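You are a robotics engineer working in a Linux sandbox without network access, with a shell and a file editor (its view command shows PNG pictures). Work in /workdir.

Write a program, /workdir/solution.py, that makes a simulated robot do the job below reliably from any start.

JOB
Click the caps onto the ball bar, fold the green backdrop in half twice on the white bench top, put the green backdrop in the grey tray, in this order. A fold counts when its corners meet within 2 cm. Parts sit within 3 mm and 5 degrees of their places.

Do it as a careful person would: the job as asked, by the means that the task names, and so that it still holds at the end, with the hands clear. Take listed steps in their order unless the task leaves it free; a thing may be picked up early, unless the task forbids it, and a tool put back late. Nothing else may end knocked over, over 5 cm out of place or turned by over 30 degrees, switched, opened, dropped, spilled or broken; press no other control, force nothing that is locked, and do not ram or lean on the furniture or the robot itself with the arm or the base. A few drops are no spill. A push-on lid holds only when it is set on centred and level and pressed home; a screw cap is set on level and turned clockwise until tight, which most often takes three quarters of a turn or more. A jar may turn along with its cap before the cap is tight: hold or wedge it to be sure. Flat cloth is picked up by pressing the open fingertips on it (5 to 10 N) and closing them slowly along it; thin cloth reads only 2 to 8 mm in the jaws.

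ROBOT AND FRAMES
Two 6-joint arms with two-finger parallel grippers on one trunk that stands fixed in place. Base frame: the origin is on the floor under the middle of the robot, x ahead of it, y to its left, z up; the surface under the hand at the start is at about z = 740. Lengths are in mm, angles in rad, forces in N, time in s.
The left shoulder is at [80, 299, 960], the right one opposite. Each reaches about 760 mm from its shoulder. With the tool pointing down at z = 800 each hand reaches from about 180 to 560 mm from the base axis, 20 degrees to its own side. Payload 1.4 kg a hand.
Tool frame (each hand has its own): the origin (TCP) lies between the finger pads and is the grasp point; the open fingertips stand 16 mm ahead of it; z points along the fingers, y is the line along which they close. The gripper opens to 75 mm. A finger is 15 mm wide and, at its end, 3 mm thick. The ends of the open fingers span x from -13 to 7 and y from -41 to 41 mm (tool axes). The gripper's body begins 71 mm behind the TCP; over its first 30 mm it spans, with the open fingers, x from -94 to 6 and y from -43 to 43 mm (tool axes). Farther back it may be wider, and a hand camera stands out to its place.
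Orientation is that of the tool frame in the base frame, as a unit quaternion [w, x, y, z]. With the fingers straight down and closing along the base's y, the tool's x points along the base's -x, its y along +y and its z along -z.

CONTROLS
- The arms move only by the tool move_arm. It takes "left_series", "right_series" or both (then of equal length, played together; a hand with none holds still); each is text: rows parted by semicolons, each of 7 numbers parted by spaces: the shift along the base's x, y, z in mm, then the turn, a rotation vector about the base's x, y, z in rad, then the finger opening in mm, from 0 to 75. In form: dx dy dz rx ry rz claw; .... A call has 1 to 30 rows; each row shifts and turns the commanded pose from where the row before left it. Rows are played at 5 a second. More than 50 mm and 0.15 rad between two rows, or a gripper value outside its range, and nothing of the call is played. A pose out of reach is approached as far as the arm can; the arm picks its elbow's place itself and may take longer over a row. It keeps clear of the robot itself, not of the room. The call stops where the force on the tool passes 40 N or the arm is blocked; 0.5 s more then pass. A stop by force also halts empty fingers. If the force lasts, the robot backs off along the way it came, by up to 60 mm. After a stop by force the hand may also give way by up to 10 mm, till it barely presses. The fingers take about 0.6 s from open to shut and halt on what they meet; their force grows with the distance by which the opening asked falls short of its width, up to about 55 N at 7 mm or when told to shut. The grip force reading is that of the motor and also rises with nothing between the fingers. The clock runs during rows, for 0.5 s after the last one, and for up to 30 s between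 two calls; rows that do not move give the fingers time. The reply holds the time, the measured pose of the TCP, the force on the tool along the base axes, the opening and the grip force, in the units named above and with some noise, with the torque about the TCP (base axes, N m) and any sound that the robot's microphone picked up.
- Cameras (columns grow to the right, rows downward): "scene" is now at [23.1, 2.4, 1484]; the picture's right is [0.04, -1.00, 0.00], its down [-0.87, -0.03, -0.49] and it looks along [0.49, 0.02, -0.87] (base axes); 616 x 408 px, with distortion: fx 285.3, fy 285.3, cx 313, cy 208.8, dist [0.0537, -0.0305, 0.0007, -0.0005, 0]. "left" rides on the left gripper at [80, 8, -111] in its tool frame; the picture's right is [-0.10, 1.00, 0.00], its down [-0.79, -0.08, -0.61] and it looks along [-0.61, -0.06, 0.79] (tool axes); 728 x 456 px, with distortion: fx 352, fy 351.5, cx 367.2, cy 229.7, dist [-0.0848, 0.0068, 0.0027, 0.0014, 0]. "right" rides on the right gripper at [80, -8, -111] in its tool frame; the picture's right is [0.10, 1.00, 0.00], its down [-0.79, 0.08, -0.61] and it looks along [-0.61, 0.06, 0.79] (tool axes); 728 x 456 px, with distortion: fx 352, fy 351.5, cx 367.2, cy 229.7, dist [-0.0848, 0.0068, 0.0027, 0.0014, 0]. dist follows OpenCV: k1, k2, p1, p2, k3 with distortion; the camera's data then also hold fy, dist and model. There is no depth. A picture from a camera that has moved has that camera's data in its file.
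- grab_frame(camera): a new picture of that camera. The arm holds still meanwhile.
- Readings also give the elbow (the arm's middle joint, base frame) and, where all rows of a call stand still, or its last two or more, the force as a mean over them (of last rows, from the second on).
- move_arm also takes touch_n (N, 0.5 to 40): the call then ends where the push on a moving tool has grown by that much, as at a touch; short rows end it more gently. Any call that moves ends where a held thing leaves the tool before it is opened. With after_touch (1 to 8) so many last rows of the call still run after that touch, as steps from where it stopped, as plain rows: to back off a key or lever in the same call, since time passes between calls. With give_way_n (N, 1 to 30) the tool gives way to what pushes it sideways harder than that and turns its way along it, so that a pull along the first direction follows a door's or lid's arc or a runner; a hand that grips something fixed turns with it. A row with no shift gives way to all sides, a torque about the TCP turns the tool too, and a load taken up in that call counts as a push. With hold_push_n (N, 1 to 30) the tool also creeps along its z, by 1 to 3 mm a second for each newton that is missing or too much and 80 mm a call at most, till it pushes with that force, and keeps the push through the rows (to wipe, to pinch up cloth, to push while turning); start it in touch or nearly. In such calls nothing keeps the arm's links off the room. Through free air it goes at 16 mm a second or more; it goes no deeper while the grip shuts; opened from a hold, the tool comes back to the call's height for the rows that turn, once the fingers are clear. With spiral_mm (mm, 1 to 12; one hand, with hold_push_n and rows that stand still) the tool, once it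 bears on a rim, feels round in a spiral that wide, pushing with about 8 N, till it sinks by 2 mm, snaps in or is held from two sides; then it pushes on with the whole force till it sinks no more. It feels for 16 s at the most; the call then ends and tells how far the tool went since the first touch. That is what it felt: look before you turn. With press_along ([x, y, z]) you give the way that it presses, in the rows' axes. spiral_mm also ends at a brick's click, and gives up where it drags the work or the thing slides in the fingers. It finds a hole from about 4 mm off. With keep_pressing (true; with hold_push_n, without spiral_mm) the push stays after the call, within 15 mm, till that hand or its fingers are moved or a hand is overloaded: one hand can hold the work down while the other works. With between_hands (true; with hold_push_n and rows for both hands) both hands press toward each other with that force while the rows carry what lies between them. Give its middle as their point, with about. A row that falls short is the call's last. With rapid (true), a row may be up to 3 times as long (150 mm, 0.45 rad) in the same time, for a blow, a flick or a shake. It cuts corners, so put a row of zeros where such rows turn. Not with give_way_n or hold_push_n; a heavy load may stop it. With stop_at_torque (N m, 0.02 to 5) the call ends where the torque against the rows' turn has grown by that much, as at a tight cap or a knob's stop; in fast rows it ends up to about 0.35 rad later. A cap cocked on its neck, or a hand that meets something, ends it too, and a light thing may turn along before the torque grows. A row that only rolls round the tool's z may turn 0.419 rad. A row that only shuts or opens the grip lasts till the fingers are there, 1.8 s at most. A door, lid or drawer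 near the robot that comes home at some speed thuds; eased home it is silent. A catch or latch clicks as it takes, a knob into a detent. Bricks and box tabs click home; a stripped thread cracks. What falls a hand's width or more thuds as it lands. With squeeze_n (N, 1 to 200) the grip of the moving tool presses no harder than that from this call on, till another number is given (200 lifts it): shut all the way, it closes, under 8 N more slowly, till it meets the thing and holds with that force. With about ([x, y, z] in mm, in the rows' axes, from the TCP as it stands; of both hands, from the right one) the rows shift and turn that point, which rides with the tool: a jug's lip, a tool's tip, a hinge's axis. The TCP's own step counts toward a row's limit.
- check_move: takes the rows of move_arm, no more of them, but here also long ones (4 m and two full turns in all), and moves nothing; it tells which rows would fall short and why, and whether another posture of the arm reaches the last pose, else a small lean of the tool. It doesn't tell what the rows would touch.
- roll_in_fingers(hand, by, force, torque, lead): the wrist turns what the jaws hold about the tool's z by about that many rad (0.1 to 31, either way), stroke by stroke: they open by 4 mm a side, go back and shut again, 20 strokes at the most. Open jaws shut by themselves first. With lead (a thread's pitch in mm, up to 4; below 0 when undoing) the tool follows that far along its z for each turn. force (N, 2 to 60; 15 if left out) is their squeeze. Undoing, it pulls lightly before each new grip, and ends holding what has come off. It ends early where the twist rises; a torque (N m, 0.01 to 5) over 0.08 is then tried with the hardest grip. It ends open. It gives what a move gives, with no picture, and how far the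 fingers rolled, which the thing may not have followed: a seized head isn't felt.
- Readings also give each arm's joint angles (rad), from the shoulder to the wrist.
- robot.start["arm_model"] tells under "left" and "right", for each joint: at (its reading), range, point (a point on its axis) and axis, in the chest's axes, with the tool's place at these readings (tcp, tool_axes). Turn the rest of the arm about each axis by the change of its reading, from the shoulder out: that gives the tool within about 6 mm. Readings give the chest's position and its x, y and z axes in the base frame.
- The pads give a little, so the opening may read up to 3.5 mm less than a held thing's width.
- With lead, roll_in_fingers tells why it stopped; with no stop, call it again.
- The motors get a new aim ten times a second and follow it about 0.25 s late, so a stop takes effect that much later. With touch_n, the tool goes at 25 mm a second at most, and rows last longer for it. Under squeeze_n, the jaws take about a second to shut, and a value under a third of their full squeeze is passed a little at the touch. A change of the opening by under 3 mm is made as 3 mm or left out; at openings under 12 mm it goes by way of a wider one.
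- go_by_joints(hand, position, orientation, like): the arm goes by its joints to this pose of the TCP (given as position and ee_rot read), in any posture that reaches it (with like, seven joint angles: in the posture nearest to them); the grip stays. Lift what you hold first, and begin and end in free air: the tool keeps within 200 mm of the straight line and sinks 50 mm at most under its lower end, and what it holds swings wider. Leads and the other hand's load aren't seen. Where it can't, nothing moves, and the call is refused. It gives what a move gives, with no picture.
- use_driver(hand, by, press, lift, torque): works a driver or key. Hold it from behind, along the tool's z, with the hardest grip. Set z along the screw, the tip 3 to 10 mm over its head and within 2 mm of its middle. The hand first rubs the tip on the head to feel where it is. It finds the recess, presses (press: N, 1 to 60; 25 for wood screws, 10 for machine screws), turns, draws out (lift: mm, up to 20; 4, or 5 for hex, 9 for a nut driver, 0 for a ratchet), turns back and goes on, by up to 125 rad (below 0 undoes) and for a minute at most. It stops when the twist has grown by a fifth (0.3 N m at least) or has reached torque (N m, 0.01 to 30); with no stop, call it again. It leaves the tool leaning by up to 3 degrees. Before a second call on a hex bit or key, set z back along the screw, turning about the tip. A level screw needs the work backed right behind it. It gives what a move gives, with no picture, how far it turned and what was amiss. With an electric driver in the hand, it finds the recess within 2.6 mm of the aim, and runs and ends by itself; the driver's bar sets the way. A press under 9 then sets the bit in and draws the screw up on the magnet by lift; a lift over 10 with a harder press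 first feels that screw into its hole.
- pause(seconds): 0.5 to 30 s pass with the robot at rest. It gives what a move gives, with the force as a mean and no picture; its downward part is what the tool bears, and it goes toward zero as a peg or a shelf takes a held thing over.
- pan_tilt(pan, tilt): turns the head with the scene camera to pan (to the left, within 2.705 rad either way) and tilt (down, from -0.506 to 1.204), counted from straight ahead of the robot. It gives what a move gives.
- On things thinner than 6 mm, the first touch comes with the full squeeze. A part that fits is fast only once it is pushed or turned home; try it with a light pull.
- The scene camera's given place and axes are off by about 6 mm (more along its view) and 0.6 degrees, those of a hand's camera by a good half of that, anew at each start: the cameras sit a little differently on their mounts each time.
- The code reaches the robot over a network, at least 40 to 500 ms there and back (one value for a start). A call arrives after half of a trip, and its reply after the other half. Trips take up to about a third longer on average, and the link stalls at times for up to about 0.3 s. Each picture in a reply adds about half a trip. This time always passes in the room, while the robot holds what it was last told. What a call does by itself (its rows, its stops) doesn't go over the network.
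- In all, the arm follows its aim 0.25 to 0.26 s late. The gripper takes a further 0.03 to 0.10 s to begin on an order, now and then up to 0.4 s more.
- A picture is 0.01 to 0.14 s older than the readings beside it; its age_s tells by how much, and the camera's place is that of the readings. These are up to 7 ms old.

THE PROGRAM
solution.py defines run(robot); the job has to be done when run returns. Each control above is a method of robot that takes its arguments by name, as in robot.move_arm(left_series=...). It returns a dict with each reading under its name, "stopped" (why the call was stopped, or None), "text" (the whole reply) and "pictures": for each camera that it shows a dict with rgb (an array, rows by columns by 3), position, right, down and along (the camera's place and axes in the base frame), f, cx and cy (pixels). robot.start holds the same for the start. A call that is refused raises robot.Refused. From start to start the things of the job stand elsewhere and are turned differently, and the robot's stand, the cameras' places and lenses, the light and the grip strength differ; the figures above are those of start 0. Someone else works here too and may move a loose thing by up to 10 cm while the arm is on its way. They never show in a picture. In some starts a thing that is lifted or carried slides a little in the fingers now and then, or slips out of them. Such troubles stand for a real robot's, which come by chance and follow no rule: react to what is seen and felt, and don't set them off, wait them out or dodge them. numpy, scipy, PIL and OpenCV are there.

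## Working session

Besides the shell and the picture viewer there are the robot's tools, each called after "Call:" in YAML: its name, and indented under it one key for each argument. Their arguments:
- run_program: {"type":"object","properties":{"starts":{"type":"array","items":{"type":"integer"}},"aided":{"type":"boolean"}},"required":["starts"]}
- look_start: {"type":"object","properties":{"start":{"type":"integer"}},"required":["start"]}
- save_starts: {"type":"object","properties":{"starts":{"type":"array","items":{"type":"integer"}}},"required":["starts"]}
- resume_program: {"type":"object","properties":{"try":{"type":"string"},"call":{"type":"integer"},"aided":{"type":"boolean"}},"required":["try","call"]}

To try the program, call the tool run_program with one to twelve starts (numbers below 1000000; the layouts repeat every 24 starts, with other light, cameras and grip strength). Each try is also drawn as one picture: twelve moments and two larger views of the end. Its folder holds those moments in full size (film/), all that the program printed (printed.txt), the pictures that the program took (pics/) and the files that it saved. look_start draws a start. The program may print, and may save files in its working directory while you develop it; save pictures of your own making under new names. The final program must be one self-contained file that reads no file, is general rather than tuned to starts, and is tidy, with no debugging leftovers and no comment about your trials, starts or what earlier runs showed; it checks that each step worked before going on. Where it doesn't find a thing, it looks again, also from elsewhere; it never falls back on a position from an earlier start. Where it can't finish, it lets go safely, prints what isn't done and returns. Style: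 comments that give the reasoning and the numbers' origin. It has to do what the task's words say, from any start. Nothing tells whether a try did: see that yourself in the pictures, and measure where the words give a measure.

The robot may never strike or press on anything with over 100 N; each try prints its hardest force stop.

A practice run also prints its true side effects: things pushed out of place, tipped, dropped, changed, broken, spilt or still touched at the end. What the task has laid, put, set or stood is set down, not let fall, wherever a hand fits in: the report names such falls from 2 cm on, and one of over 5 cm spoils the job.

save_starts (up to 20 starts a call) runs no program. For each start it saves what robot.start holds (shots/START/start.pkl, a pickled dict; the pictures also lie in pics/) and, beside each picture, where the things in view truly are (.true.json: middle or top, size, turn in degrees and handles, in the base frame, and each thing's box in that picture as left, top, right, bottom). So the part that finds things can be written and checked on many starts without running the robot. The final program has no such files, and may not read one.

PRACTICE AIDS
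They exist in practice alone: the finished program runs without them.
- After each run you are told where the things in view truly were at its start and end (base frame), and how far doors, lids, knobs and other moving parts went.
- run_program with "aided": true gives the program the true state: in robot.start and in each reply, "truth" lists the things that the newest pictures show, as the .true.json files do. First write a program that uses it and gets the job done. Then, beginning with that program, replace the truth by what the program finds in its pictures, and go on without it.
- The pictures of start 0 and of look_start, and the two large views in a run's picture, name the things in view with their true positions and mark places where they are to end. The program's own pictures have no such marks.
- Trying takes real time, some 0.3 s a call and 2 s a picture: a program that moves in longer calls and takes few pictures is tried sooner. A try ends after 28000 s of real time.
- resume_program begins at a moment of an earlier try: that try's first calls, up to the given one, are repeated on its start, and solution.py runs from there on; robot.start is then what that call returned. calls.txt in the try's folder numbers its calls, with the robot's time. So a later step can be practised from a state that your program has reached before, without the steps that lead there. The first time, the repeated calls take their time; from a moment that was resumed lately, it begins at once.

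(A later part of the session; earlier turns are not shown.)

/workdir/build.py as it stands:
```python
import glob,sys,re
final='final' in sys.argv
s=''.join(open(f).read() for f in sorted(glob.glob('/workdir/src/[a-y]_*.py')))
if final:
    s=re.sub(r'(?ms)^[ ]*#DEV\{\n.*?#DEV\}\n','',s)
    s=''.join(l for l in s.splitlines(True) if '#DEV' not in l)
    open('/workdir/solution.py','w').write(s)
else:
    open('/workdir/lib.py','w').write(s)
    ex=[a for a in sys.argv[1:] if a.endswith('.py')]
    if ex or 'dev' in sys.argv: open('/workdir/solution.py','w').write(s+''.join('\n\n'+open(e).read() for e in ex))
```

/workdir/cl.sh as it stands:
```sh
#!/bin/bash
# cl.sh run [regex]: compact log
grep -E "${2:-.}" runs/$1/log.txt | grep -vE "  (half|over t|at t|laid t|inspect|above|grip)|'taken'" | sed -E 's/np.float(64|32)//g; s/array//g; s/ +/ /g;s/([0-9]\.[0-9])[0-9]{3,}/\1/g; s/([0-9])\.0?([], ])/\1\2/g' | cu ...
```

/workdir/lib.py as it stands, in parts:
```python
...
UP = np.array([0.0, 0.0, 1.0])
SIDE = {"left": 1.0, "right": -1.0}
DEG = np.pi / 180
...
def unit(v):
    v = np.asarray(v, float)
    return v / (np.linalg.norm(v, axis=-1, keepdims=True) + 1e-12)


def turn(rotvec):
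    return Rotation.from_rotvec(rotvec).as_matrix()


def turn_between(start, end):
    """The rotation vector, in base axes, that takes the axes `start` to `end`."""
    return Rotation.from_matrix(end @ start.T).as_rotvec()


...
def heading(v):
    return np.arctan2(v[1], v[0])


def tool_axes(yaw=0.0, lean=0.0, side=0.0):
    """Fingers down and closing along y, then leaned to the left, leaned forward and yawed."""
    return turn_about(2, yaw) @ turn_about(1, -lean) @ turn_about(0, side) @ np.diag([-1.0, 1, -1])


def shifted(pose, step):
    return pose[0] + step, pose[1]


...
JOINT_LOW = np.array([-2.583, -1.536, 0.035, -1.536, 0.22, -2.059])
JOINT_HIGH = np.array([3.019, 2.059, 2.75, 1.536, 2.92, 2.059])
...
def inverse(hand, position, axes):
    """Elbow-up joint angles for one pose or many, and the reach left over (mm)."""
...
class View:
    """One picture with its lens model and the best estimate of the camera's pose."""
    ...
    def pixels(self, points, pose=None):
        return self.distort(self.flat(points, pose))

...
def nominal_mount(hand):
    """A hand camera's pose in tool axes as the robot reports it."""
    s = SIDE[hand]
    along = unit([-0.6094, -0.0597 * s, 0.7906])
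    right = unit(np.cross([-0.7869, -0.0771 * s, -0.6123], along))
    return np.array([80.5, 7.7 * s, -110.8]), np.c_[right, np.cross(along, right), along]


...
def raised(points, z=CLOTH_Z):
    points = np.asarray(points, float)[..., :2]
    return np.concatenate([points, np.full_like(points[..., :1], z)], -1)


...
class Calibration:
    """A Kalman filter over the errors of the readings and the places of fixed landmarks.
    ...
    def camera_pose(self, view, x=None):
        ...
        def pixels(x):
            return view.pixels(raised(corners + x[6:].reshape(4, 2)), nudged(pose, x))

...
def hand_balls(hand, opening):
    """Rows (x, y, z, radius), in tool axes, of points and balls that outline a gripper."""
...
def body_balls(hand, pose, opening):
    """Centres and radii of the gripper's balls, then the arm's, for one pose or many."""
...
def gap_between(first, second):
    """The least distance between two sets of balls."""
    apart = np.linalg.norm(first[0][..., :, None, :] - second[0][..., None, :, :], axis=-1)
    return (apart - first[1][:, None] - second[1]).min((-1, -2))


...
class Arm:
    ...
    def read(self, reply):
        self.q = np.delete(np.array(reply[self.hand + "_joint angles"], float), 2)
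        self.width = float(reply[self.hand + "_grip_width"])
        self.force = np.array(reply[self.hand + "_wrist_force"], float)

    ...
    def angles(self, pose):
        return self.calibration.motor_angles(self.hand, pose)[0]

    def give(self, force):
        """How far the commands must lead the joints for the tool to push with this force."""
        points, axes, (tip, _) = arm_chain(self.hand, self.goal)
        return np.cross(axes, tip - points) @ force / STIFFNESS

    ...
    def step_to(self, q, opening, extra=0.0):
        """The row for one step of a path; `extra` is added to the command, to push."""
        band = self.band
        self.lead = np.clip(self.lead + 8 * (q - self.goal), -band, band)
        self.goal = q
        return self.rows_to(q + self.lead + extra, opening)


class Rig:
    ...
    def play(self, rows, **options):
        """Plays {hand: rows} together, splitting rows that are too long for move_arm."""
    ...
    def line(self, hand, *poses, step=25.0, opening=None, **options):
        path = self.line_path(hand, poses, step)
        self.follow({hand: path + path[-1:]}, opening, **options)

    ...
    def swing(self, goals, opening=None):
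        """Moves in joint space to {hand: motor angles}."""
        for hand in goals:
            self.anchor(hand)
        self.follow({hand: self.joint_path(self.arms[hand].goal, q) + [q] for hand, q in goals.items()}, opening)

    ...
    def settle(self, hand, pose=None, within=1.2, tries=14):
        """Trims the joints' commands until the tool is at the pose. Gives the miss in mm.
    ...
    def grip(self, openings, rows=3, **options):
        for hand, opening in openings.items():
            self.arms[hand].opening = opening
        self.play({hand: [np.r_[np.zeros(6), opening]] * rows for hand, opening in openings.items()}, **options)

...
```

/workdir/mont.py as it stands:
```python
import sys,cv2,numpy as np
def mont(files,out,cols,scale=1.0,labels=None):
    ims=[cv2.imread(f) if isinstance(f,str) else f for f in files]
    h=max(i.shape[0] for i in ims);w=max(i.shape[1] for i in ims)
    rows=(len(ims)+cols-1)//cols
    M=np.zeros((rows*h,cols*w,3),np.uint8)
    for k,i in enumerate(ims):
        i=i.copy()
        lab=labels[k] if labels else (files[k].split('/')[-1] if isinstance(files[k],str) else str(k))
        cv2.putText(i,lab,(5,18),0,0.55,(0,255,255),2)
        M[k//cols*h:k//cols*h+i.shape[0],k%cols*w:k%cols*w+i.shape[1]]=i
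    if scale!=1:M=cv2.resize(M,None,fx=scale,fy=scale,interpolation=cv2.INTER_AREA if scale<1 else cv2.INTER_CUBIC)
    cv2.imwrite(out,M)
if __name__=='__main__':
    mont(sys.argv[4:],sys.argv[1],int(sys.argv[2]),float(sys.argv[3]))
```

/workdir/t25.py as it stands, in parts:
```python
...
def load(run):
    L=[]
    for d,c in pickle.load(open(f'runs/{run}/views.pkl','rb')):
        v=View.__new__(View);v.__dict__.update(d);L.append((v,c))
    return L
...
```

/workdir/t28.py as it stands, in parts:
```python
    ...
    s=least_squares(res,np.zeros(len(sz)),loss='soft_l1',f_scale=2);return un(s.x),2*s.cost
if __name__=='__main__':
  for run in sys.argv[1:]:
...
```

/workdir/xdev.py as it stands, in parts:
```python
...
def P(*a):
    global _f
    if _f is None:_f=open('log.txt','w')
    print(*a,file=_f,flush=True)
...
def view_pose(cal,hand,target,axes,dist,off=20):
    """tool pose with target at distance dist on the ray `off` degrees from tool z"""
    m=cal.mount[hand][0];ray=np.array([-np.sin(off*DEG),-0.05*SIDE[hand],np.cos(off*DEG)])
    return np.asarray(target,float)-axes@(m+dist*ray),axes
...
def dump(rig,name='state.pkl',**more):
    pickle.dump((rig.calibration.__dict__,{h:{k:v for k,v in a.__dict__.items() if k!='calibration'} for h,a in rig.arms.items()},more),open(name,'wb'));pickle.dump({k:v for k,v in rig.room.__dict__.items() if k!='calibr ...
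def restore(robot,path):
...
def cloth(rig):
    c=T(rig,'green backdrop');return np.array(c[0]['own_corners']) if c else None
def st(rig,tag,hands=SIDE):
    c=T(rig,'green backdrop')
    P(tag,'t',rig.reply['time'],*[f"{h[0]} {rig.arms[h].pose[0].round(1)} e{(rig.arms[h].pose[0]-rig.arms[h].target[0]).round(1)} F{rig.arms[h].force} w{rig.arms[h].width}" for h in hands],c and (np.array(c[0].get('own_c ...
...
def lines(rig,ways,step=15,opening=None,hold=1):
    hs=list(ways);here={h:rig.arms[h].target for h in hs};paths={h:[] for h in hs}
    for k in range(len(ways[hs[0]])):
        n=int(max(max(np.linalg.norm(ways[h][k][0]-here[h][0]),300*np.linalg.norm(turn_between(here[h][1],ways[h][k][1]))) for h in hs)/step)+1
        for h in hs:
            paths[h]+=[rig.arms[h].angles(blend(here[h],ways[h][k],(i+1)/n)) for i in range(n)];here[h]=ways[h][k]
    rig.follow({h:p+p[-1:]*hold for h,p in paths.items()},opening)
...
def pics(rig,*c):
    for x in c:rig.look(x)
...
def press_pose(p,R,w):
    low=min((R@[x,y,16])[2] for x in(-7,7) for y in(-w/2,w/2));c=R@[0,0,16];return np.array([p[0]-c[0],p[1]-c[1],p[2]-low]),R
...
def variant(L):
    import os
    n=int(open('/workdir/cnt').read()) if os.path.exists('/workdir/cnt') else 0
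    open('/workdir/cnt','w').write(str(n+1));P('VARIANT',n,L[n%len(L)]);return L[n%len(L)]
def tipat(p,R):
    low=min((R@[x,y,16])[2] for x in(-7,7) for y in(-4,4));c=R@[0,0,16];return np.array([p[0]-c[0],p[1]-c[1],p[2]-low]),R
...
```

```bash
cd /workdir && cat > pk.sh <<'E'
#!/bin/bash
# pk.sh K cols scale [pattern]: compact log + montage of the last K pictures of the newest run
d=$(ls -d runs/* | tail -1); W=${W:-230} ./cl.sh ${d#runs/}
python3 mont.py v/a.png ${2:-4} ${3:-0.5} $(ls $d/pics/*.png | grep -E "${4:-.}" | sort -t/ -k4 -n | tail -$1)
E
chmod +x pk.sh; ./pk.sh 7
```

```text
VARIANT 0 (20, 12, 50, 30)
open t 179.7 l [342.4 -16.1 766.4] e[-2.2 2.4 -1 ] F[-1.1 -0.5 4 ] w29.6 r [459.8 -21.2 772.2] e[-1.3 1.5 3.1] F[-0.2 0.2 2.6] w29.9 ([[478, 35, 741], [480, -11, 750], [482, -16, 752], [478, 32, 743]], 767, 0.26)
s t 181.6 r [461.9 1.2 774.8] e[-0.1 0.8 -2.3] F[-9 -5.7 2.2] w30.3 ([[476, 50, 741], [480, 14, 756], [481, 16, 758], [476, 47, 743]], 776, 0.26)
s t 183.1 r [462.6 13.5 773.5] e[ 0.7 0.6 -0.9] F[-8.4 -5 2.9] w30.3 ([[473, 62, 741], [480, 25, 754], [480, 29, 756], [474, 60, 743]], 779, 0.26)
s t 184.6 r [463.2 26.5 773 ] e[1.3 1.1 1.2] F[-9.6 -8.1 3.1] w30.3 ([[472, 75, 741], [480, 38, 755], [480, 39, 757], [472, 73, 743]], 782, 0.26)
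s t 186 r [464.7 38.9 773.5] e[2.9 1.1 1.8] F[-9 -6 2.7] w30.3 ([[470, 88, 741], [480, 50, 756], [479, 51, 758], [471, 86, 743]], 780, 0.26)
end t 187.9 ([[470, 88, 741], [475, 68, 761], [467, 87, 756], [470, 85, 743]], 763, 0.26)
```

View /workdir/v/a.png

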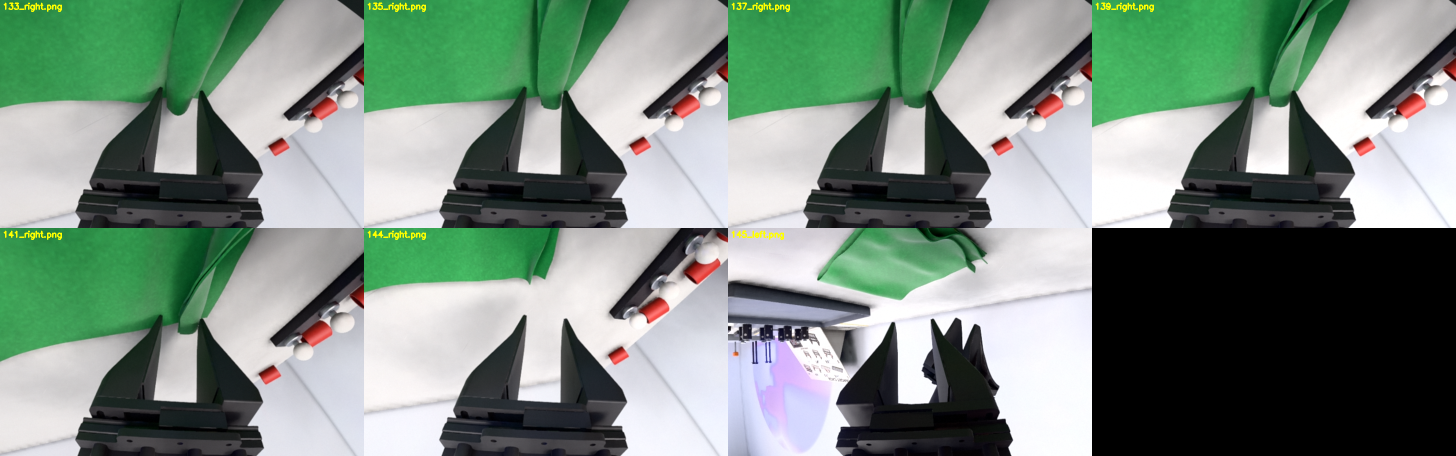

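```bash
cd /workdir && cat >> xdev.py <<'E'
def tilt_of(a,pose,d):return turn_between(pose[1],a.pose[1])@np.cross(d,UP)/DEG
def hook_pinch(rig,h,edge,d,R,bite=43,gap=8,F=8,lead=0,thick=1.7,tilt=1,first=True,cams=(),stepw=8,fade=0.0):
    a=rig.arms[h];w=bite+gap
    pose=press_pose(raised(edge+(bite-w/2)*d,740),turn((thick/w+tilt*DEG)*np.cross(d,UP))@R,w)
    if first:rig.swing({h:a.angles(shifted(pose,50*UP))},opening=w)
    lines(rig,{h:[shifted(pose,18*UP),shifted(pose,14*UP),shifted(pose,11*UP)]},opening=w)
    rig.settle(h,shifted(pose,11*UP),within=1.2,tries=3)
    rows=[a.step_to(a.angles(shifted(pose,z*UP)),w) for z in(7,3,0)];e=a.give(-F*UP)
    rig.play({h:rows+[a.step_to(a.goal,w,e*t) for t in(.5,1,1)]});pics(rig,*cams)
    P('press',h,a.pose[0]-pose[0],'tilt',tilt_of(a,pose,d),a.force[2])
    pose=shifted(pose,(a.pose[0][2]-pose[0][2])*UP);p0=a.pose[0];out=[];x=w
    while x>0:
        x0=x;x=x-stepw if x-stepw>13 else 0
        ws=[(x0+x)/2,x] if x else [0,0,0]
        e=a.give(-F*(1-fade*(x==0))*UP+lead*d)
        try:rig.play({h:[a.step_to(a.angles(shifted(pose,d*(w-max(k,4))/2)),k,e) for k in ws]})
        except Stopped:out.append('S')
        out.append((round(a.width),round((a.pose[0]-p0)@d-(w-a.width)/2),round(tilt_of(a,pose,d),1)))
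        if 20<x<29:pics(rig,*cams)
    rig.grip({h:0},rows=1);P('shut',h,out,'w',a.width,rig.reply[h+'_finger_force']);pics(rig,*cams)
    return shifted(pose,d*(w-4)/2)
def observe(rig,h,target,yaw,lean,side,dist):
    rig.swing({h:rig.arms[h].angles(view_pose(rig.calibration,h,target,tool_axes(yaw*DEG,lean*DEG,side*DEG),dist,off=15))},opening=75)
E
cat > x43.py <<'E'
def run(robot):
    nl,noff,F,lead,bite=variant([(42,20,8,0,43),(42,20,8,3,43),(35,16,8,3,43)])
    rig=restore(robot,'/workdir/runs/083_start0/state.pkl');cal=rig.calibration
    C=cloth(rig);r=rig.arms['right'];l=rig.arms['left'];v=unit(C[0]+C[3]-C[1]-C[2]);v[2]=0;u=np.cross(v,UP);yaw=heading(u)
    Cc=raised((C[1]+C[2])/2);B=Cc-155*u
    observe(rig,'right',B+20*u+20*v,80,50,0,230)
    g=hook_pinch(rig,'left',B+noff*u,v,tool_axes(yaw,nl*DEG),bite,F=F,lead=lead,cams=('right','left'));st(rig,'shut',[])
    lines(rig,{'left':[shifted(g,10*UP),shifted(g,40*UP)]},step=8);st(rig,'lift',['left']);pics(rig,'right','left')
E
rm -f cnt; python3 build.py xdev.py x43.py
```

```text
(no output)
```

Call:
resume_program:
  try: "083_start0"
  call: 77
  aided: true

```text
start 0: the program crashed; ended at 147 s after 3 calls; force stops 0; side effects: none; picture: runs/086_start0/film.png
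truly, at the start (base frame, mm): sphere cap middle [653.0, 451.0, 759.0], turned -31.0 degrees; sphere cap middle [361.0, 394.0, 759.0], turned 169.0 degrees; sphere cap middle [281.0, 362.0, 759.0], turned -144.0 degrees; sphere cap middle [476.0, 379.0, 759.0], turned 149.0 degrees; green backdrop middle [440.0, 44.0, 741.0], its own corners [[278.0, 225.0, 741.0], [296.0, -154.0, 741.0], [604.0, -137.0, 741.0], [582.0, 241.0, 742.0]], 98% lying open; white bench top top [498.0, -295.0, 740.0], turned -90.0 degrees; tray top [412.0, -342.0, 744.0], turned -90.0 degrees; ball bar middle [383.0, 290.0, 771.0], turned -90.0 degrees; grey tray middle [412.0, -342.0, 752.0], turned -90.0 degrees
truly, at the end (base frame, mm): sphere cap middle [653.0, 451.0, 759.0], turned -31.0 degrees; sphere cap middle [361.0, 394.0, 759.0], turned 169.0 degrees; sphere cap middle [281.0, 362.0, 759.0], turned -144.0 degrees; sphere cap middle [476.0, 379.0, 759.0], turned 149.0 degrees; green backdrop middle [450.0, 41.0, 741.0], its own corners [[518.0, 235.0, 741.0], [523.0, -153.0, 741.0], [523.0, -152.0, 742.0], [518.0, 232.0, 743.0]], 50% lying open; tray top [412.0, -342.0, 744.0], turned -90.0 degrees; grey tray middle [412.0, -342.0, 752.0], turned -90.0 degrees; hexagon post middle [351.0, -546.0, 776.0], turned -90.0 degrees; hexagon post middle [409.0, -546.0, 776.0], turned -90.0 degrees; hexagon post middle [467.0, -546.0, 776.0], turned -90.0 degrees; post holder middle [438.0, -575.0, 747.0], turned -90.0 degrees; hexagon post middle [351.0, -604.0, 776.0], turned -90.0 degrees; hexagon post middle [409.0, -604.0, 776.0], turned -90.0 degrees; hexagon post middle [467.0, -604.0, 776.0], turned -90.0 degrees; ball bar middle [383.0, 290.0, 771.0], turned -90.0 degrees
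Traceback (most recent call last):
  File "solution.py", line 1904, in run
    g=hook_pinch(rig,'left',B+noff*u,v,tool_axes(yaw,nl*DEG),bite,F=F,lead=lead,cams=('right','left'));st(rig,'shut',[])
  File "solution.py", line 1878, in hook_pinch
    lines(rig,{h:[shifted(pose,18*UP),shifted(pose,14*UP),shifted(pose,11*UP)]},opening=w)
    ~~~~~^^^^^^^^^^^^^^^^^^^^^^^^^^^^^^^^^^^^^^^^^^^^^^^^^^^^^^^^^^^^^^^^^^^^^^^^^^^^^^^^^
  File "solution.py", line 1702, in lines
    rig.follow({h:p+p[-1:]*hold for h,p in paths.items()},opening)
    ~~~~~~~~~~^^^^^^^^^^^^^^^^^^^^^^^^^^^^^^^^^^^^^^^^^^^^^^^^^^^^
  File "solution.py", line 1011, in follow
    self.play({hand: [self.arms[hand].step_to(q, self.arms[hand].opening if opening is None else opening)
    ~~~~~~~~~^^^^^^^^^^^^^^^^^^^^^^^^^^^^^^^^^^^^^^^^^^^^^^^^^^^^^^^^^^^^^^^^^^^^^^^^^^^^^^^^^^^^^^^^^^^^
  File "solution.py", line 993, in play
    raise Stopped(self.reply["stopped"] or "a pose was out of reach")
<run_path>.Stopped: a pose was out of reach
```

```bash
cd /workdir && ./pk.sh 8
```

```text
VARIANT 0 (42, 20, 8, 0, 43)
 REPLY 146.8 ['left hand out of reach, approached as far as the arm can: row 1 (row 1: the arm would meet the other arm; short by 17 mm and 0.035 rad)']
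```

View /workdir/v/a.png

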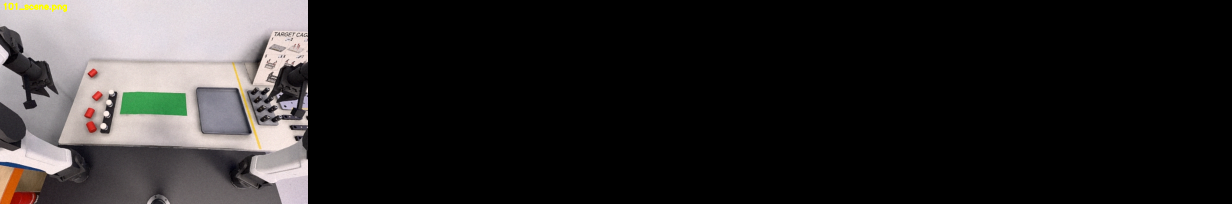

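```bash
cd /workdir && sed -i 's/80,50,0,230)/50,35,0,330)/' x43.py && rm -f cnt; python3 build.py xdev.py x43.py; cat > t32.py <<'E'
from lib import *
exec(open('xdev.py').read())
cal=Calibration()
for a in((50,35,0,330),(70,40,0,330),(20,20,30,300),(0,10,40,280),(0,0,45,260),(-20,0,45,260),(-40,0,45,260)):
    r=view_pose(cal,'right',[388,-135,741],tool_axes(*np.array(a[:3])*DEG),a[3],15)
    l=press_pose(np.array([388,-135,741.]),tool_axes(0,42*DEG),51);q,sp=inverse('right',*r)
    print(a,r[0],gap_between(body_balls('left',l,51),body_balls('right',r,75)),sp,np.minimum(q-JOINT_LOW,JOINT_HIGH-q).min())
E
python3 build.py; python3 t32.py; python3 build.py xdev.py x43.py
```

```text
(50, 35, 0, 330) [ 315.49 -235.11  908.53] 16.5391045424642 274.56293265117955 0.3416449350086035
(70, 40, 0, 330) [ 349.26 -267.15  897.15] 62.36389108955987 229.78247673462363 0.5439243615682976
(20, 20, 30, 300) [ 374.65 -241.82  884.2 ] 25.188902570200632 172.40520091158783 0.7111976905106929
(0, 10, 40, 280) [ 375.37 -242.45  858.85] 22.089903794037532 182.57932388573528 0.6362362531966785
(0, 0, 45, 260) [ 401.21 -237.98  836.49] 15.114491025847947 130.65845480141127 0.5755941608596161
(-20, 0, 45, 260) [ 365.19 -236.29  836.49] 13.577318419465076 226.74773194386398 0.5581022301429055
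(-40, 0, 45, 260) [ 331.92 -222.38  836.49] 16.4683934976622 325.8807407121386 0.12223662376289202
```

```bash
cd /workdir && sed -i 's/50,35,0,330)/80,50,0,330)/' x43.py && rm -f cnt; python3 build.py xdev.py x43.py
```

```text
(no output)
```

Call:
resume_program:
  try: "083_start0"
  call: 77
  aided: true

```text
start 0: the program ran to its end; ended at 161 s after 22 calls; force stops 0; side effects: bd cloth is still touched; picture: runs/087_start0/film.png
truly, at the start (base frame, mm): sphere cap middle [653.0, 451.0, 759.0], turned -31.0 degrees; sphere cap middle [361.0, 394.0, 759.0], turned 169.0 degrees; sphere cap middle [281.0, 362.0, 759.0], turned -144.0 degrees; sphere cap middle [476.0, 379.0, 759.0], turned 149.0 degrees; green backdrop middle [440.0, 44.0, 741.0], its own corners [[278.0, 225.0, 741.0], [296.0, -154.0, 741.0], [604.0, -137.0, 741.0], [582.0, 241.0, 742.0]], 98% lying open; white bench top top [498.0, -295.0, 740.0], turned -90.0 degrees; tray top [412.0, -342.0, 744.0], turned -90.0 degrees; ball bar middle [383.0, 290.0, 771.0], turned -90.0 degrees; grey tray middle [412.0, -342.0, 752.0], turned -90.0 degrees
truly, at the end (base frame, mm): sphere cap middle [653.0, 451.0, 759.0], turned -31.0 degrees; sphere cap middle [361.0, 394.0, 759.0], turned 169.0 degrees; sphere cap middle [281.0, 362.0, 759.0], turned -144.0 degrees; sphere cap middle [476.0, 379.0, 759.0], turned 149.0 degrees; green backdrop middle [446.0, 42.0, 744.0], its own corners [[519.0, 233.0, 741.0], [505.0, -155.0, 741.0], [505.0, -153.0, 743.0], [519.0, 230.0, 743.0]], 49% lying open; white bench top top [498.0, -295.0, 740.0], turned -90.0 degrees; tray top [412.0, -342.0, 744.0], turned -90.0 degrees; grey tray middle [412.0, -342.0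, 752.0], turned -90.0 degrees; hexagon post middle [351.0, -546.0, 776.0], turned -90.0 degrees; hexagon post middle [409.0, -546.0, 776.0], turned -90.0 degrees; hexagon post middle [467.0, -546.0, 776.0], turned -90.0 degrees; hexagon post middle [525.0, -546.0, 776.0], turned -90.0 degrees; post holder middle [438.0, -575.0, 747.0], turned -90.0 degrees; hexagon post middle [351.0, -604.0, 776.0], turned -90.0 degrees; hexagon post middle [409.0, -604.0, 776.0], turned -90.0 degrees; hexagon post middle [467.0, -604.0, 776.0], turned -90.0 degrees
```

```bash
cd /workdir && ./pk.sh 8
```

```text
VARIANT 0 (42, 20, 8, 0, 43)
press left [-4.06 -1.34 3 ] tilt -0.1 13.9
shut left [(42, -5, (-1.4)), (35, -7, (-1.6)), (26, -5, (-1.0)), (19, -4, (-0.9)), (3, -5, (-1.1))] w 3.1 55.1
shut t 158 ([[519, 233, 741], [514, -155, 741], [515, -154, 743], [519, 230, 743]], 755, 0.5)
lift t 160.4 l [ 373 -113.7 795.3] e[-3.1 1.2 -4.4] F[-0.3 0.6 -4.5] w3.1 ([[519, 233, 741], [505, -155, 741], [505, -154, 743], [519, 230, 743]], 788, 0.49)
```

View /workdir/v/a.png

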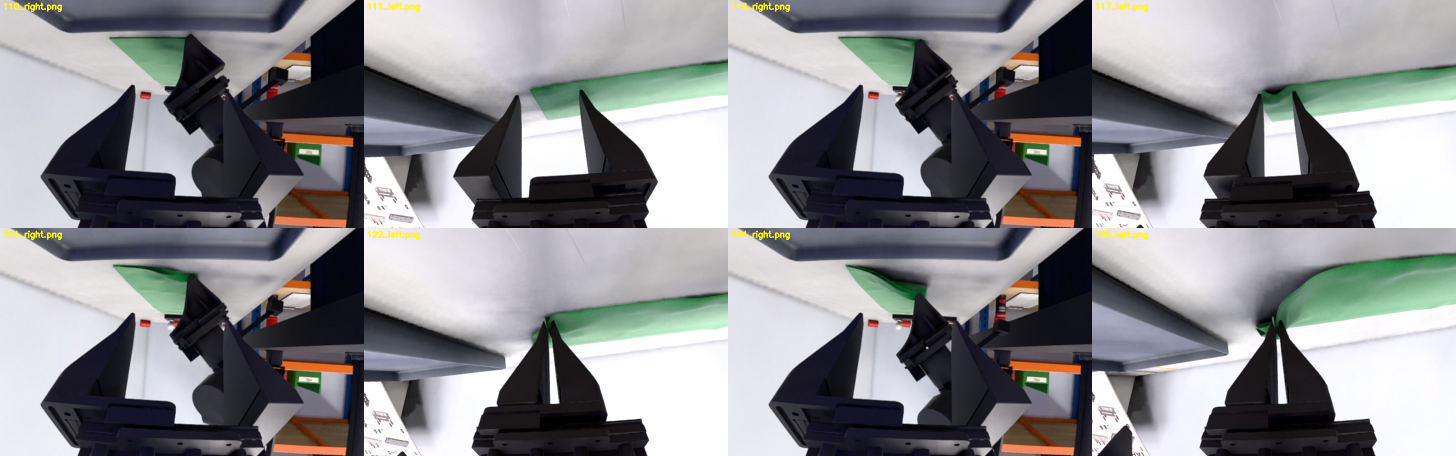

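```bash
cd /workdir && cat > t32.py <<'E'
from lib import *
exec(open('xdev.py').read())
N=((0,45,0),(-15,45,0),(-30,45,0),(-30,50,0),(0,45,-20),(-15,45,-20),(-30,45,-20),(-15,40,-30),(0,40,-30),(15,40,-30))
print(N)
for lr in(0,8,15):
    r=press_pose(np.array([503,-136,741.]),tool_axes(0,lr*DEG),51)
    L=[tipat(np.array([385,-112,746.]),tool_axes(*np.array(n)*DEG)) for n in N]
    print(lr,[round(min(gap_between(body_balls('left',l,4),body_balls('right',shifted(r,np.array([0,dy,dz])),w)) for dy,dz,w in((0,0,51),(23,0,4),(0,20,51)))) for l in L])
print('low',[round((body_balls('left',l,4)[0][:,2]-body_balls('left',l,4)[1])[hand_balls('left',4).shape[0]-40:].min()-740) for l in L])
for y in(-190,-112,0):print(y,[(round(inverse('left',l[0]+[0,y+112,0],l[1])[1]),round(100*min((inverse('left',l[0]+[0,y+112,0],l[1])[0]-JOINT_LOW).min(),(JOINT_HIGH-inverse('left',l[0]+[0,y+112,0],l[1])[0]).min()))) for l in L])
E
python3 build.py; python3 t32.py
```

```text
((0, 45, 0), (-15, 45, 0), (-30, 45, 0), (-30, 50, 0), (0, 45, -20), (-15, 45, -20), (-30, 45, -20), (-15, 40, -30), (0, 40, -30), (15, 40, -30))
0 [0, 0, 0, 8, 2, 1, 2, 0, 4, 6]
8 [-9, -14, -15, -10, -7, -11, -12, 1, 3, 5]
15 [-9, -11, -10, -9, -8, -7, -7, 2, 1, -1]
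low [28, 28, 28, 14, 21, 21, 21, 25, 25, 25]
-190 [(24, 65), (58, 79), (82, 97), (98, 93), (99, 92), (111, 113), (112, 112), (114, 112), (116, 113), (106, 92)]
-112 [(98, 68), (129, 83), (150, 94), (167, 86), (167, 85), (176, 81), (172, 83), (174, 82), (180, 79), (173, 82)]
0 [(198, 70), (224, 57), (240, 50), (257, 42), (256, 42), (258, 42), (246, 47), (246, 47), (260, 41), (261, 40)]
```

```bash
cd /workdir && cat > t32.py <<'E'
from lib import *
exec(open('xdev.py').read())
N=((15,15,25),(30,15,25),(30,10,25),(30,5,30),(45,15,20),(45,10,10),(45,15,0),(20,5,35),(0,0,40),(30,0,35),(30,15,35))
print(N)
L=[tipat(np.array([513,-112,745.]),tool_axes(*np.array(n)*DEG)) for n in N]
for ll in(35,40,45):
    r=press_pose(np.array([395,-136,741.]),tool_axes(0,ll*DEG),51)
    print(ll,[round(min(gap_between(body_balls('right',l,4),body_balls('left',shifted(r,np.array([0,dy,dz])),w)) for dy,dz,w in((0,0,51),(23,0,4),(0,20,51)))) for l in L])
print('low',[round((body_balls('right',l,4)[0][:,2]-body_balls('right',l,4)[1])[hand_balls('left',4).shape[0]-40:].min()-740) for l in L])
for y in(-190,-112,0,70):print(y,[(round(inverse('right',l[0]+[0,y+112,0],l[1])[1]),round(100*min((inverse('right',l[0]+[0,y+112,0],l[1])[0]-JOINT_LOW).min(),(JOINT_HIGH-inverse('right',l[0]+[0,y+112,0],l[1])[0]).min()))) for l in L])
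E
python3 t32.py
```

```text
((15, 15, 25), (30, 15, 25), (30, 10, 25), (30, 5, 30), (45, 15, 20), (45, 10, 10), (45, 15, 0), (20, 5, 35), (0, 0, 40), (30, 0, 35), (30, 15, 35))
35 [2, 27, 21, 6, 19, 8, -1, 26, 3, 8, 33]
40 [4, 32, 30, 13, 29, 19, 3, 32, 6, 14, 43]
45 [9, 38, 37, 22, 40, 31, 10, 39, 10, 22, 54]
low [67, 67, 65, 57, 73, 81, 83, 50, 40, 47, 54]
-190 [(74, 86), (45, 60), (26, 43), (-3, 0), (33, 48), (44, 58), (88, 93), (8, 24), (38, 59), (-30, -10), (20, 35)]
-112 [(67, 91), (38, 66), (18, 45), (-9, 8), (23, 48), (26, 52), (65, 87), (7, 32), (43, 66), (-36, -2), (19, 46)]
0 [(36, 87), (8, 55), (-13, 21), (-37, 19), (-12, 21), (-19, 21), (14, 61), (-15, 21), (27, 70), (-61, 10), (-2, 21)]
70 [(5, 49), (-22, 21), (-43, 21), (-65, 21), (-44, 21), (-56, 21), (-27, 21), (-40, 21), (5, 48), (-86, 18), (-27, 21)]
```

```bash
cd /workdir
cat > x44.py <<'E'
def run(robot):
    bite,nb,nl,noff=variant([(43,43,42,24)])
    rig=restore(robot,'/workdir/runs/083_start0/state.pkl');cal=rig.calibration
    C=cloth(rig);r=rig.arms['right'];l=rig.arms['left'];v=unit(C[0]+C[3]-C[1]-C[2]);v[2]=0;u=np.cross(v,UP);yaw=heading(u)
    Cc=raised((C[1]+C[2])/2);B=Cc-155*u
    def Rs(m=0):return {'right':tool_axes(yaw+30*DEG,(15+5*m)*DEG,25*DEG),'left':tool_axes(yaw-10*DEG*(m>0),(nl+12*m)*DEG)}
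    g=hook_pinch(rig,'right',Cc-7*u,v,tool_axes(yaw,8*DEG),bite,F=8,lead=1);pics(rig,'right')
    t0={'right':raised(g[0]+16*g[1][:,2])+5*u}
    lines(rig,{'right':[shifted(g,4*UP),tipat(t0['right']+5*UP,Rs()['right'])]});st(rig,'aside')
    pose=press_pose(B+noff*u+15*v,Rs()['left'],50)
    rig.swing({'left':l.angles(shifted(pose,np.array([-20,70,70.])))},opening=51);pics(rig,'left')
    lines(rig,{'left':[shifted(pose,np.array([-10,0,25.]))]});pics(rig,'left')
    g=hook_pinch(rig,'left',B+noff*u,v,Rs()['left'],nb,F=8,lead=1,first=False,cams=('left',))
    P('gap',gap_between(*[body_balls(h,rig.arms[h].pose,4) for h in SIDE]))
    t0['left']=raised(g[0]+16*g[1][:,2]);P(t0,Cc,B)
    def at(dy,z,m=0):R=Rs(m);return {h:tipat(t0[h]+dy*v+z*UP,R[h]) for h in SIDE}
    def go(*W,step=20):
        lines(rig,{h:[w[h] for w in W] for h in SIDE},step=step);P('gap',gap_between(*[body_balls(h,rig.arms[h].pose,4) for h in SIDE]))
    go(at(0,40,.1));st(rig,'lift');pics(rig,'right','left')
    go(at(0,120,.5),at(0,240,1),step=25);st(rig,'high')
    go(at(0,160,.5));st(rig,'turn')
    C=cloth(rig);D=(C[0]+C[3])/2;dy=(D-t0['right'])@v-43;P('dy',dy,'dx',(D-Cc)@u)
    go(at(dy-120,130,.3),at(dy-30,40,.1),at(dy,12,.1),step=12);st(rig,'down');pics(rig,'right','left');dump(rig,t0=t0,v=v,u=u,dy=dy,R=Rs(.1))
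E
rm -f cnt; python3 build.py xdev.py x44.py
```

```text
(no output)
```

Call:
resume_program:
  try: "083_start0"
  call: 77
  aided: true

```text
start 0: the program crashed; ended at 177 s after 34 calls; force stops 0; side effects: bd cloth is still touched; picture: runs/088_start0/film.png
truly, at the start (base frame, mm): sphere cap middle [653.0, 451.0, 759.0], turned -31.0 degrees; sphere cap middle [361.0, 394.0, 759.0], turned 169.0 degrees; sphere cap middle [281.0, 362.0, 759.0], turned -144.0 degrees; sphere cap middle [476.0, 379.0, 759.0], turned 149.0 degrees; green backdrop middle [440.0, 44.0, 741.0], its own corners [[278.0, 225.0, 741.0], [296.0, -154.0, 741.0], [604.0, -137.0, 741.0], [582.0, 241.0, 742.0]], 98% lying open; white bench top top [498.0, -295.0, 740.0], turned -90.0 degrees; tray top [412.0, -342.0, 744.0], turned -90.0 degrees; ball bar middle [383.0, 290.0, 771.0], turned -90.0 degrees; grey tray middle [412.0, -342.0, 752.0], turned -90.0 degrees
truly, at the end (base frame, mm): sphere cap middle [653.0, 451.0, 759.0], turned -31.0 degrees; sphere cap middle [361.0, 394.0, 759.0], turned 169.0 degrees; sphere cap middle [281.0, 362.0, 759.0], turned -144.0 degrees; sphere cap middle [476.0, 379.0, 759.0], turned 149.0 degrees; green backdrop middle [480.0, -10.0, 775.0], its own corners [[521.0, 178.0, 741.0], [525.0, -114.0, 880.0], [529.0, -107.0, 891.0], [522.0, 175.0, 743.0]], 38% lying open; white bench top top [498.0, -295.0, 740.0], turned -90.0 degrees; tray top [412.0, -342.0, 744.0], turned -90.0 degrees; grey tray middle [412.0, -342.0, 752.0], turned -90.0 degrees; ball bar middle [383.0, 290.0, 771.0], turned -90.0 degrees; hexagon post middle [525.0, -546.0, 776.0], turned -90.0 degrees
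Traceback (most recent call last):
  File "solution.py", line 1917, in run
    go(at(0,120,.5),at(0,240,1),step=25);st(rig,'high')
    ~~^^^^^^^^^^^^^^^^^^^^^^^^^^^^^^^^^^
  File "solution.py", line 1915, in go
    lines(rig,{h:[w[h] for w in W] for h in SIDE},step=step);P('gap',gap_between(*[body_balls(h,rig.arms[h].pose,4) for h in SIDE]))
    ~~~~~^^^^^^^^^^^^^^^^^^^^^^^^^^^^^^^^^^^^^^^^^^^^^^^^^^^
  File "solution.py", line 1702, in lines
    rig.follow({h:p+p[-1:]*hold for h,p in paths.items()},opening)
    ~~~~~~~~~~^^^^^^^^^^^^^^^^^^^^^^^^^^^^^^^^^^^^^^^^^^^^^^^^^^^^
  File "solution.py", line 1011, in follow
    self.play({hand: [self.arms[hand].step_to(q, self.arms[hand].opening if opening is None else opening)
    ~~~~~~~~~^^^^^^^^^^^^^^^^^^^^^^^^^^^^^^^^^^^^^^^^^^^^^^^^^^^^^^^^^^^^^^^^^^^^^^^^^^^^^^^^^^^^^^^^^^^^
  File "solution.py", line 993, in play
    raise Stopped(self.reply["stopped"] or "a pose was out of reach")
<run_path>.Stopped: a pose was out of reach
```

```bash
cd /workdir && ./pk.sh 10; tail -1 $(ls -d runs/* | tail -1)/calls.txt
```

```text
VARIANT 0 (43, 43, 42, 24)
press right [-1.41 -2.05 2.45] tilt -0.1 13.9
shut right [(43, -3, (-0.4)), (34, -4, (-0.2)), (26, -4, (-0.2)), (18, -5, (-0.6)), (3, -7, (-1.3))] w 3.1 25.4
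aside t 155.4 l [ 329.4 441.4 1001.2] e[-1.1 1.4 -0.3] F[-3.5 -2 -3.2] w29.9 r [ 520.3 -117.7 764.1] e[-0.5 -0 -0.2] F[-13.5 -1 1.7] w3.1 ([[525, 224, 741], [520, -119, 741], [527, -108, 753], [525, 221, 743]], 766, 0.49)
press left [-2.98 0.75 3.47] tilt 0 13.7
shut left [(44, -5, (-1.4)), (33, -9, (-1.8)), (26, -8, (-1.5)), (19, -4, (-0.7)), (0, -2, (0.2))] w 0 42.4
gap 63.3
{'right': ([ 520.47, -111.53, 741 ]), 'left': ([ 391.48, -113.2 , 741 ])} [ 523 -152.5 741 ] [ 368.01 -154.51 741 ]
gap 77.4
lift t 175.4 l [ 378.9 -110.1 795.1] e[-0.3 0.9 -0.2] F[ 2.1 -9 -1.8] w0 r [ 520.3 -119.5 793.2] e[ 0.5 -1.6 -3.8] F[ 0.3 -0.3 -3.4] w3.1 ([[521, 223, 741], [520, -121, 767], [526, -109, 783], [521, 220, 743]], 796, 0.49)
 REPLY 177.4 ['left hand out of reach, approached as far as the arm can: row 5 (row 5: the arm would meet the other arm; short by 3 mm and 0 rad)']
111 177.4 s move_arm
```

View /workdir/v/a.png

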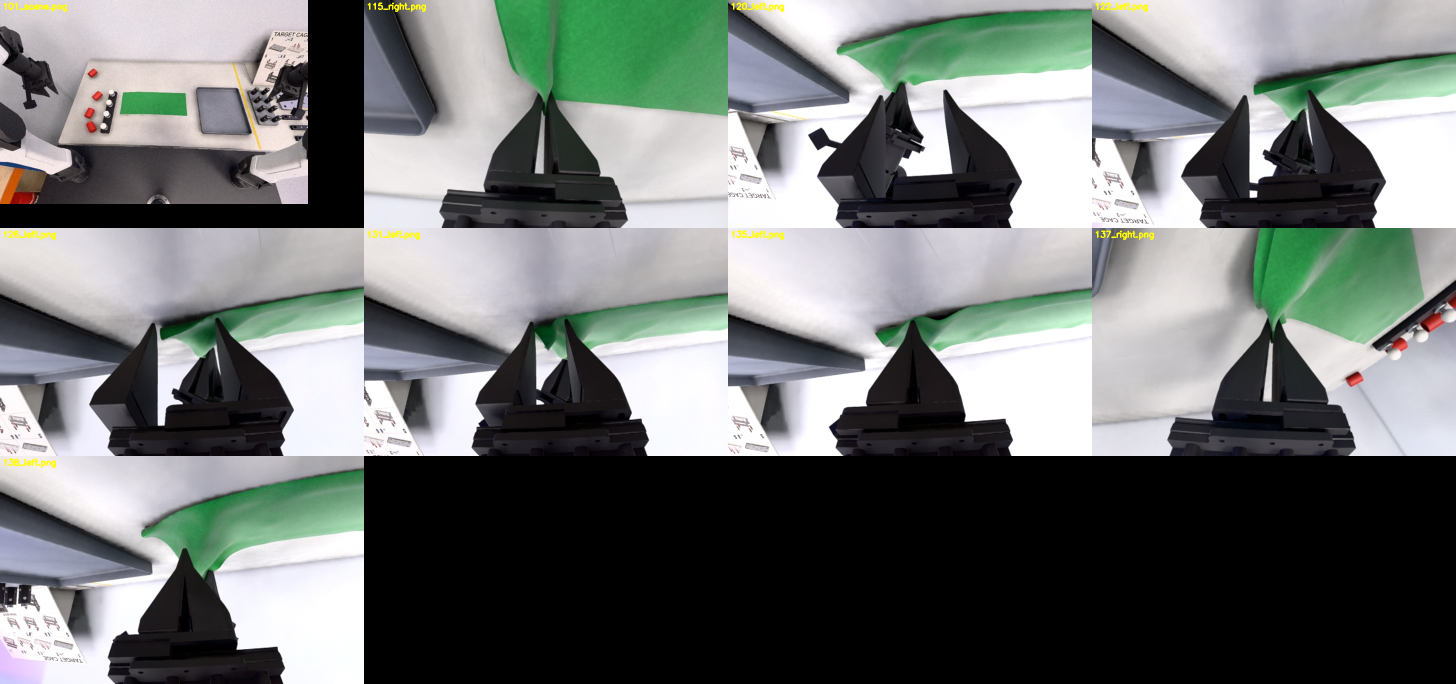

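```bash
cd /workdir && cat > t34.py <<'E'
from lib import *
import json,pickle,glob,sys
np.set_printoptions(precision=1,suppress=True,linewidth=190)
def loadpic(f):
    j=json.load(open(f.replace('.png','.json')));j['rgb']=cv2.imread(f)[...,::-1];return j
def calof(run,pk='state.pkl'):
    c=Calibration();c.__dict__.update(pickle.load(open(f'runs/{run}/{pk}','rb'))[0]);return c
def viewof(cal,f):
    cam=f.split('_')[-1][:-4];v=View(cam,loadpic(f))
    if cam in SIDE:
        o,fa=nominal_mount(cam);ax=v.read_pose[1]@fa.T;v.q=inverse(cam,v.read_pose[0]-ax@o,ax)[0];v.pull=0
    v.pose=cal.camera_pose(v);return v
def ortho(v,x0,x1,y0,y1,s=2,z=742):
    X,Y=np.meshgrid(np.arange(x1,x0,-1/s),np.arange(y1,y0,-1/s),indexing='ij');p=np.stack([X,Y,0*X+z],-1);px=v.pixels(p).astype(np.float32)
    im=cv2.remap(v.rgb[...,::-1].copy(),px[...,0],px[...,1],cv2.INTER_LINEAR)
    for x in range(-(-x0//50)*50,x1,50):cv2.line(im,(0,int((x1-x)*s)),(8,int((x1-x)*s)),(0,0,255));cv2.putText(im,str(x),(9,int((x1-x)*s)+4),0,.35,(0,0,255))
    for y in range(-(-y0//50)*50,y1,50):cv2.line(im,(int((y1-y)*s),im.shape[0]-8),(int((y1-y)*s),im.shape[0]),(0,0,255));cv2.putText(im,str(y),(int((y1-y)*s)-10,im.shape[0]-10),0,.35,(0,0,255))
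    return im
if __name__=='__main__':
    from mont import mont
    cal=calof('083_start0');mont([ortho(viewof(cal,f'runs/088_start0/pics/{n}.png'),330,560,-200,0) for n in('115_right','120_left','122_left')],'v/a.png',3)
E
python3 build.py; python3 t34.py
```

```text
(no output)
```

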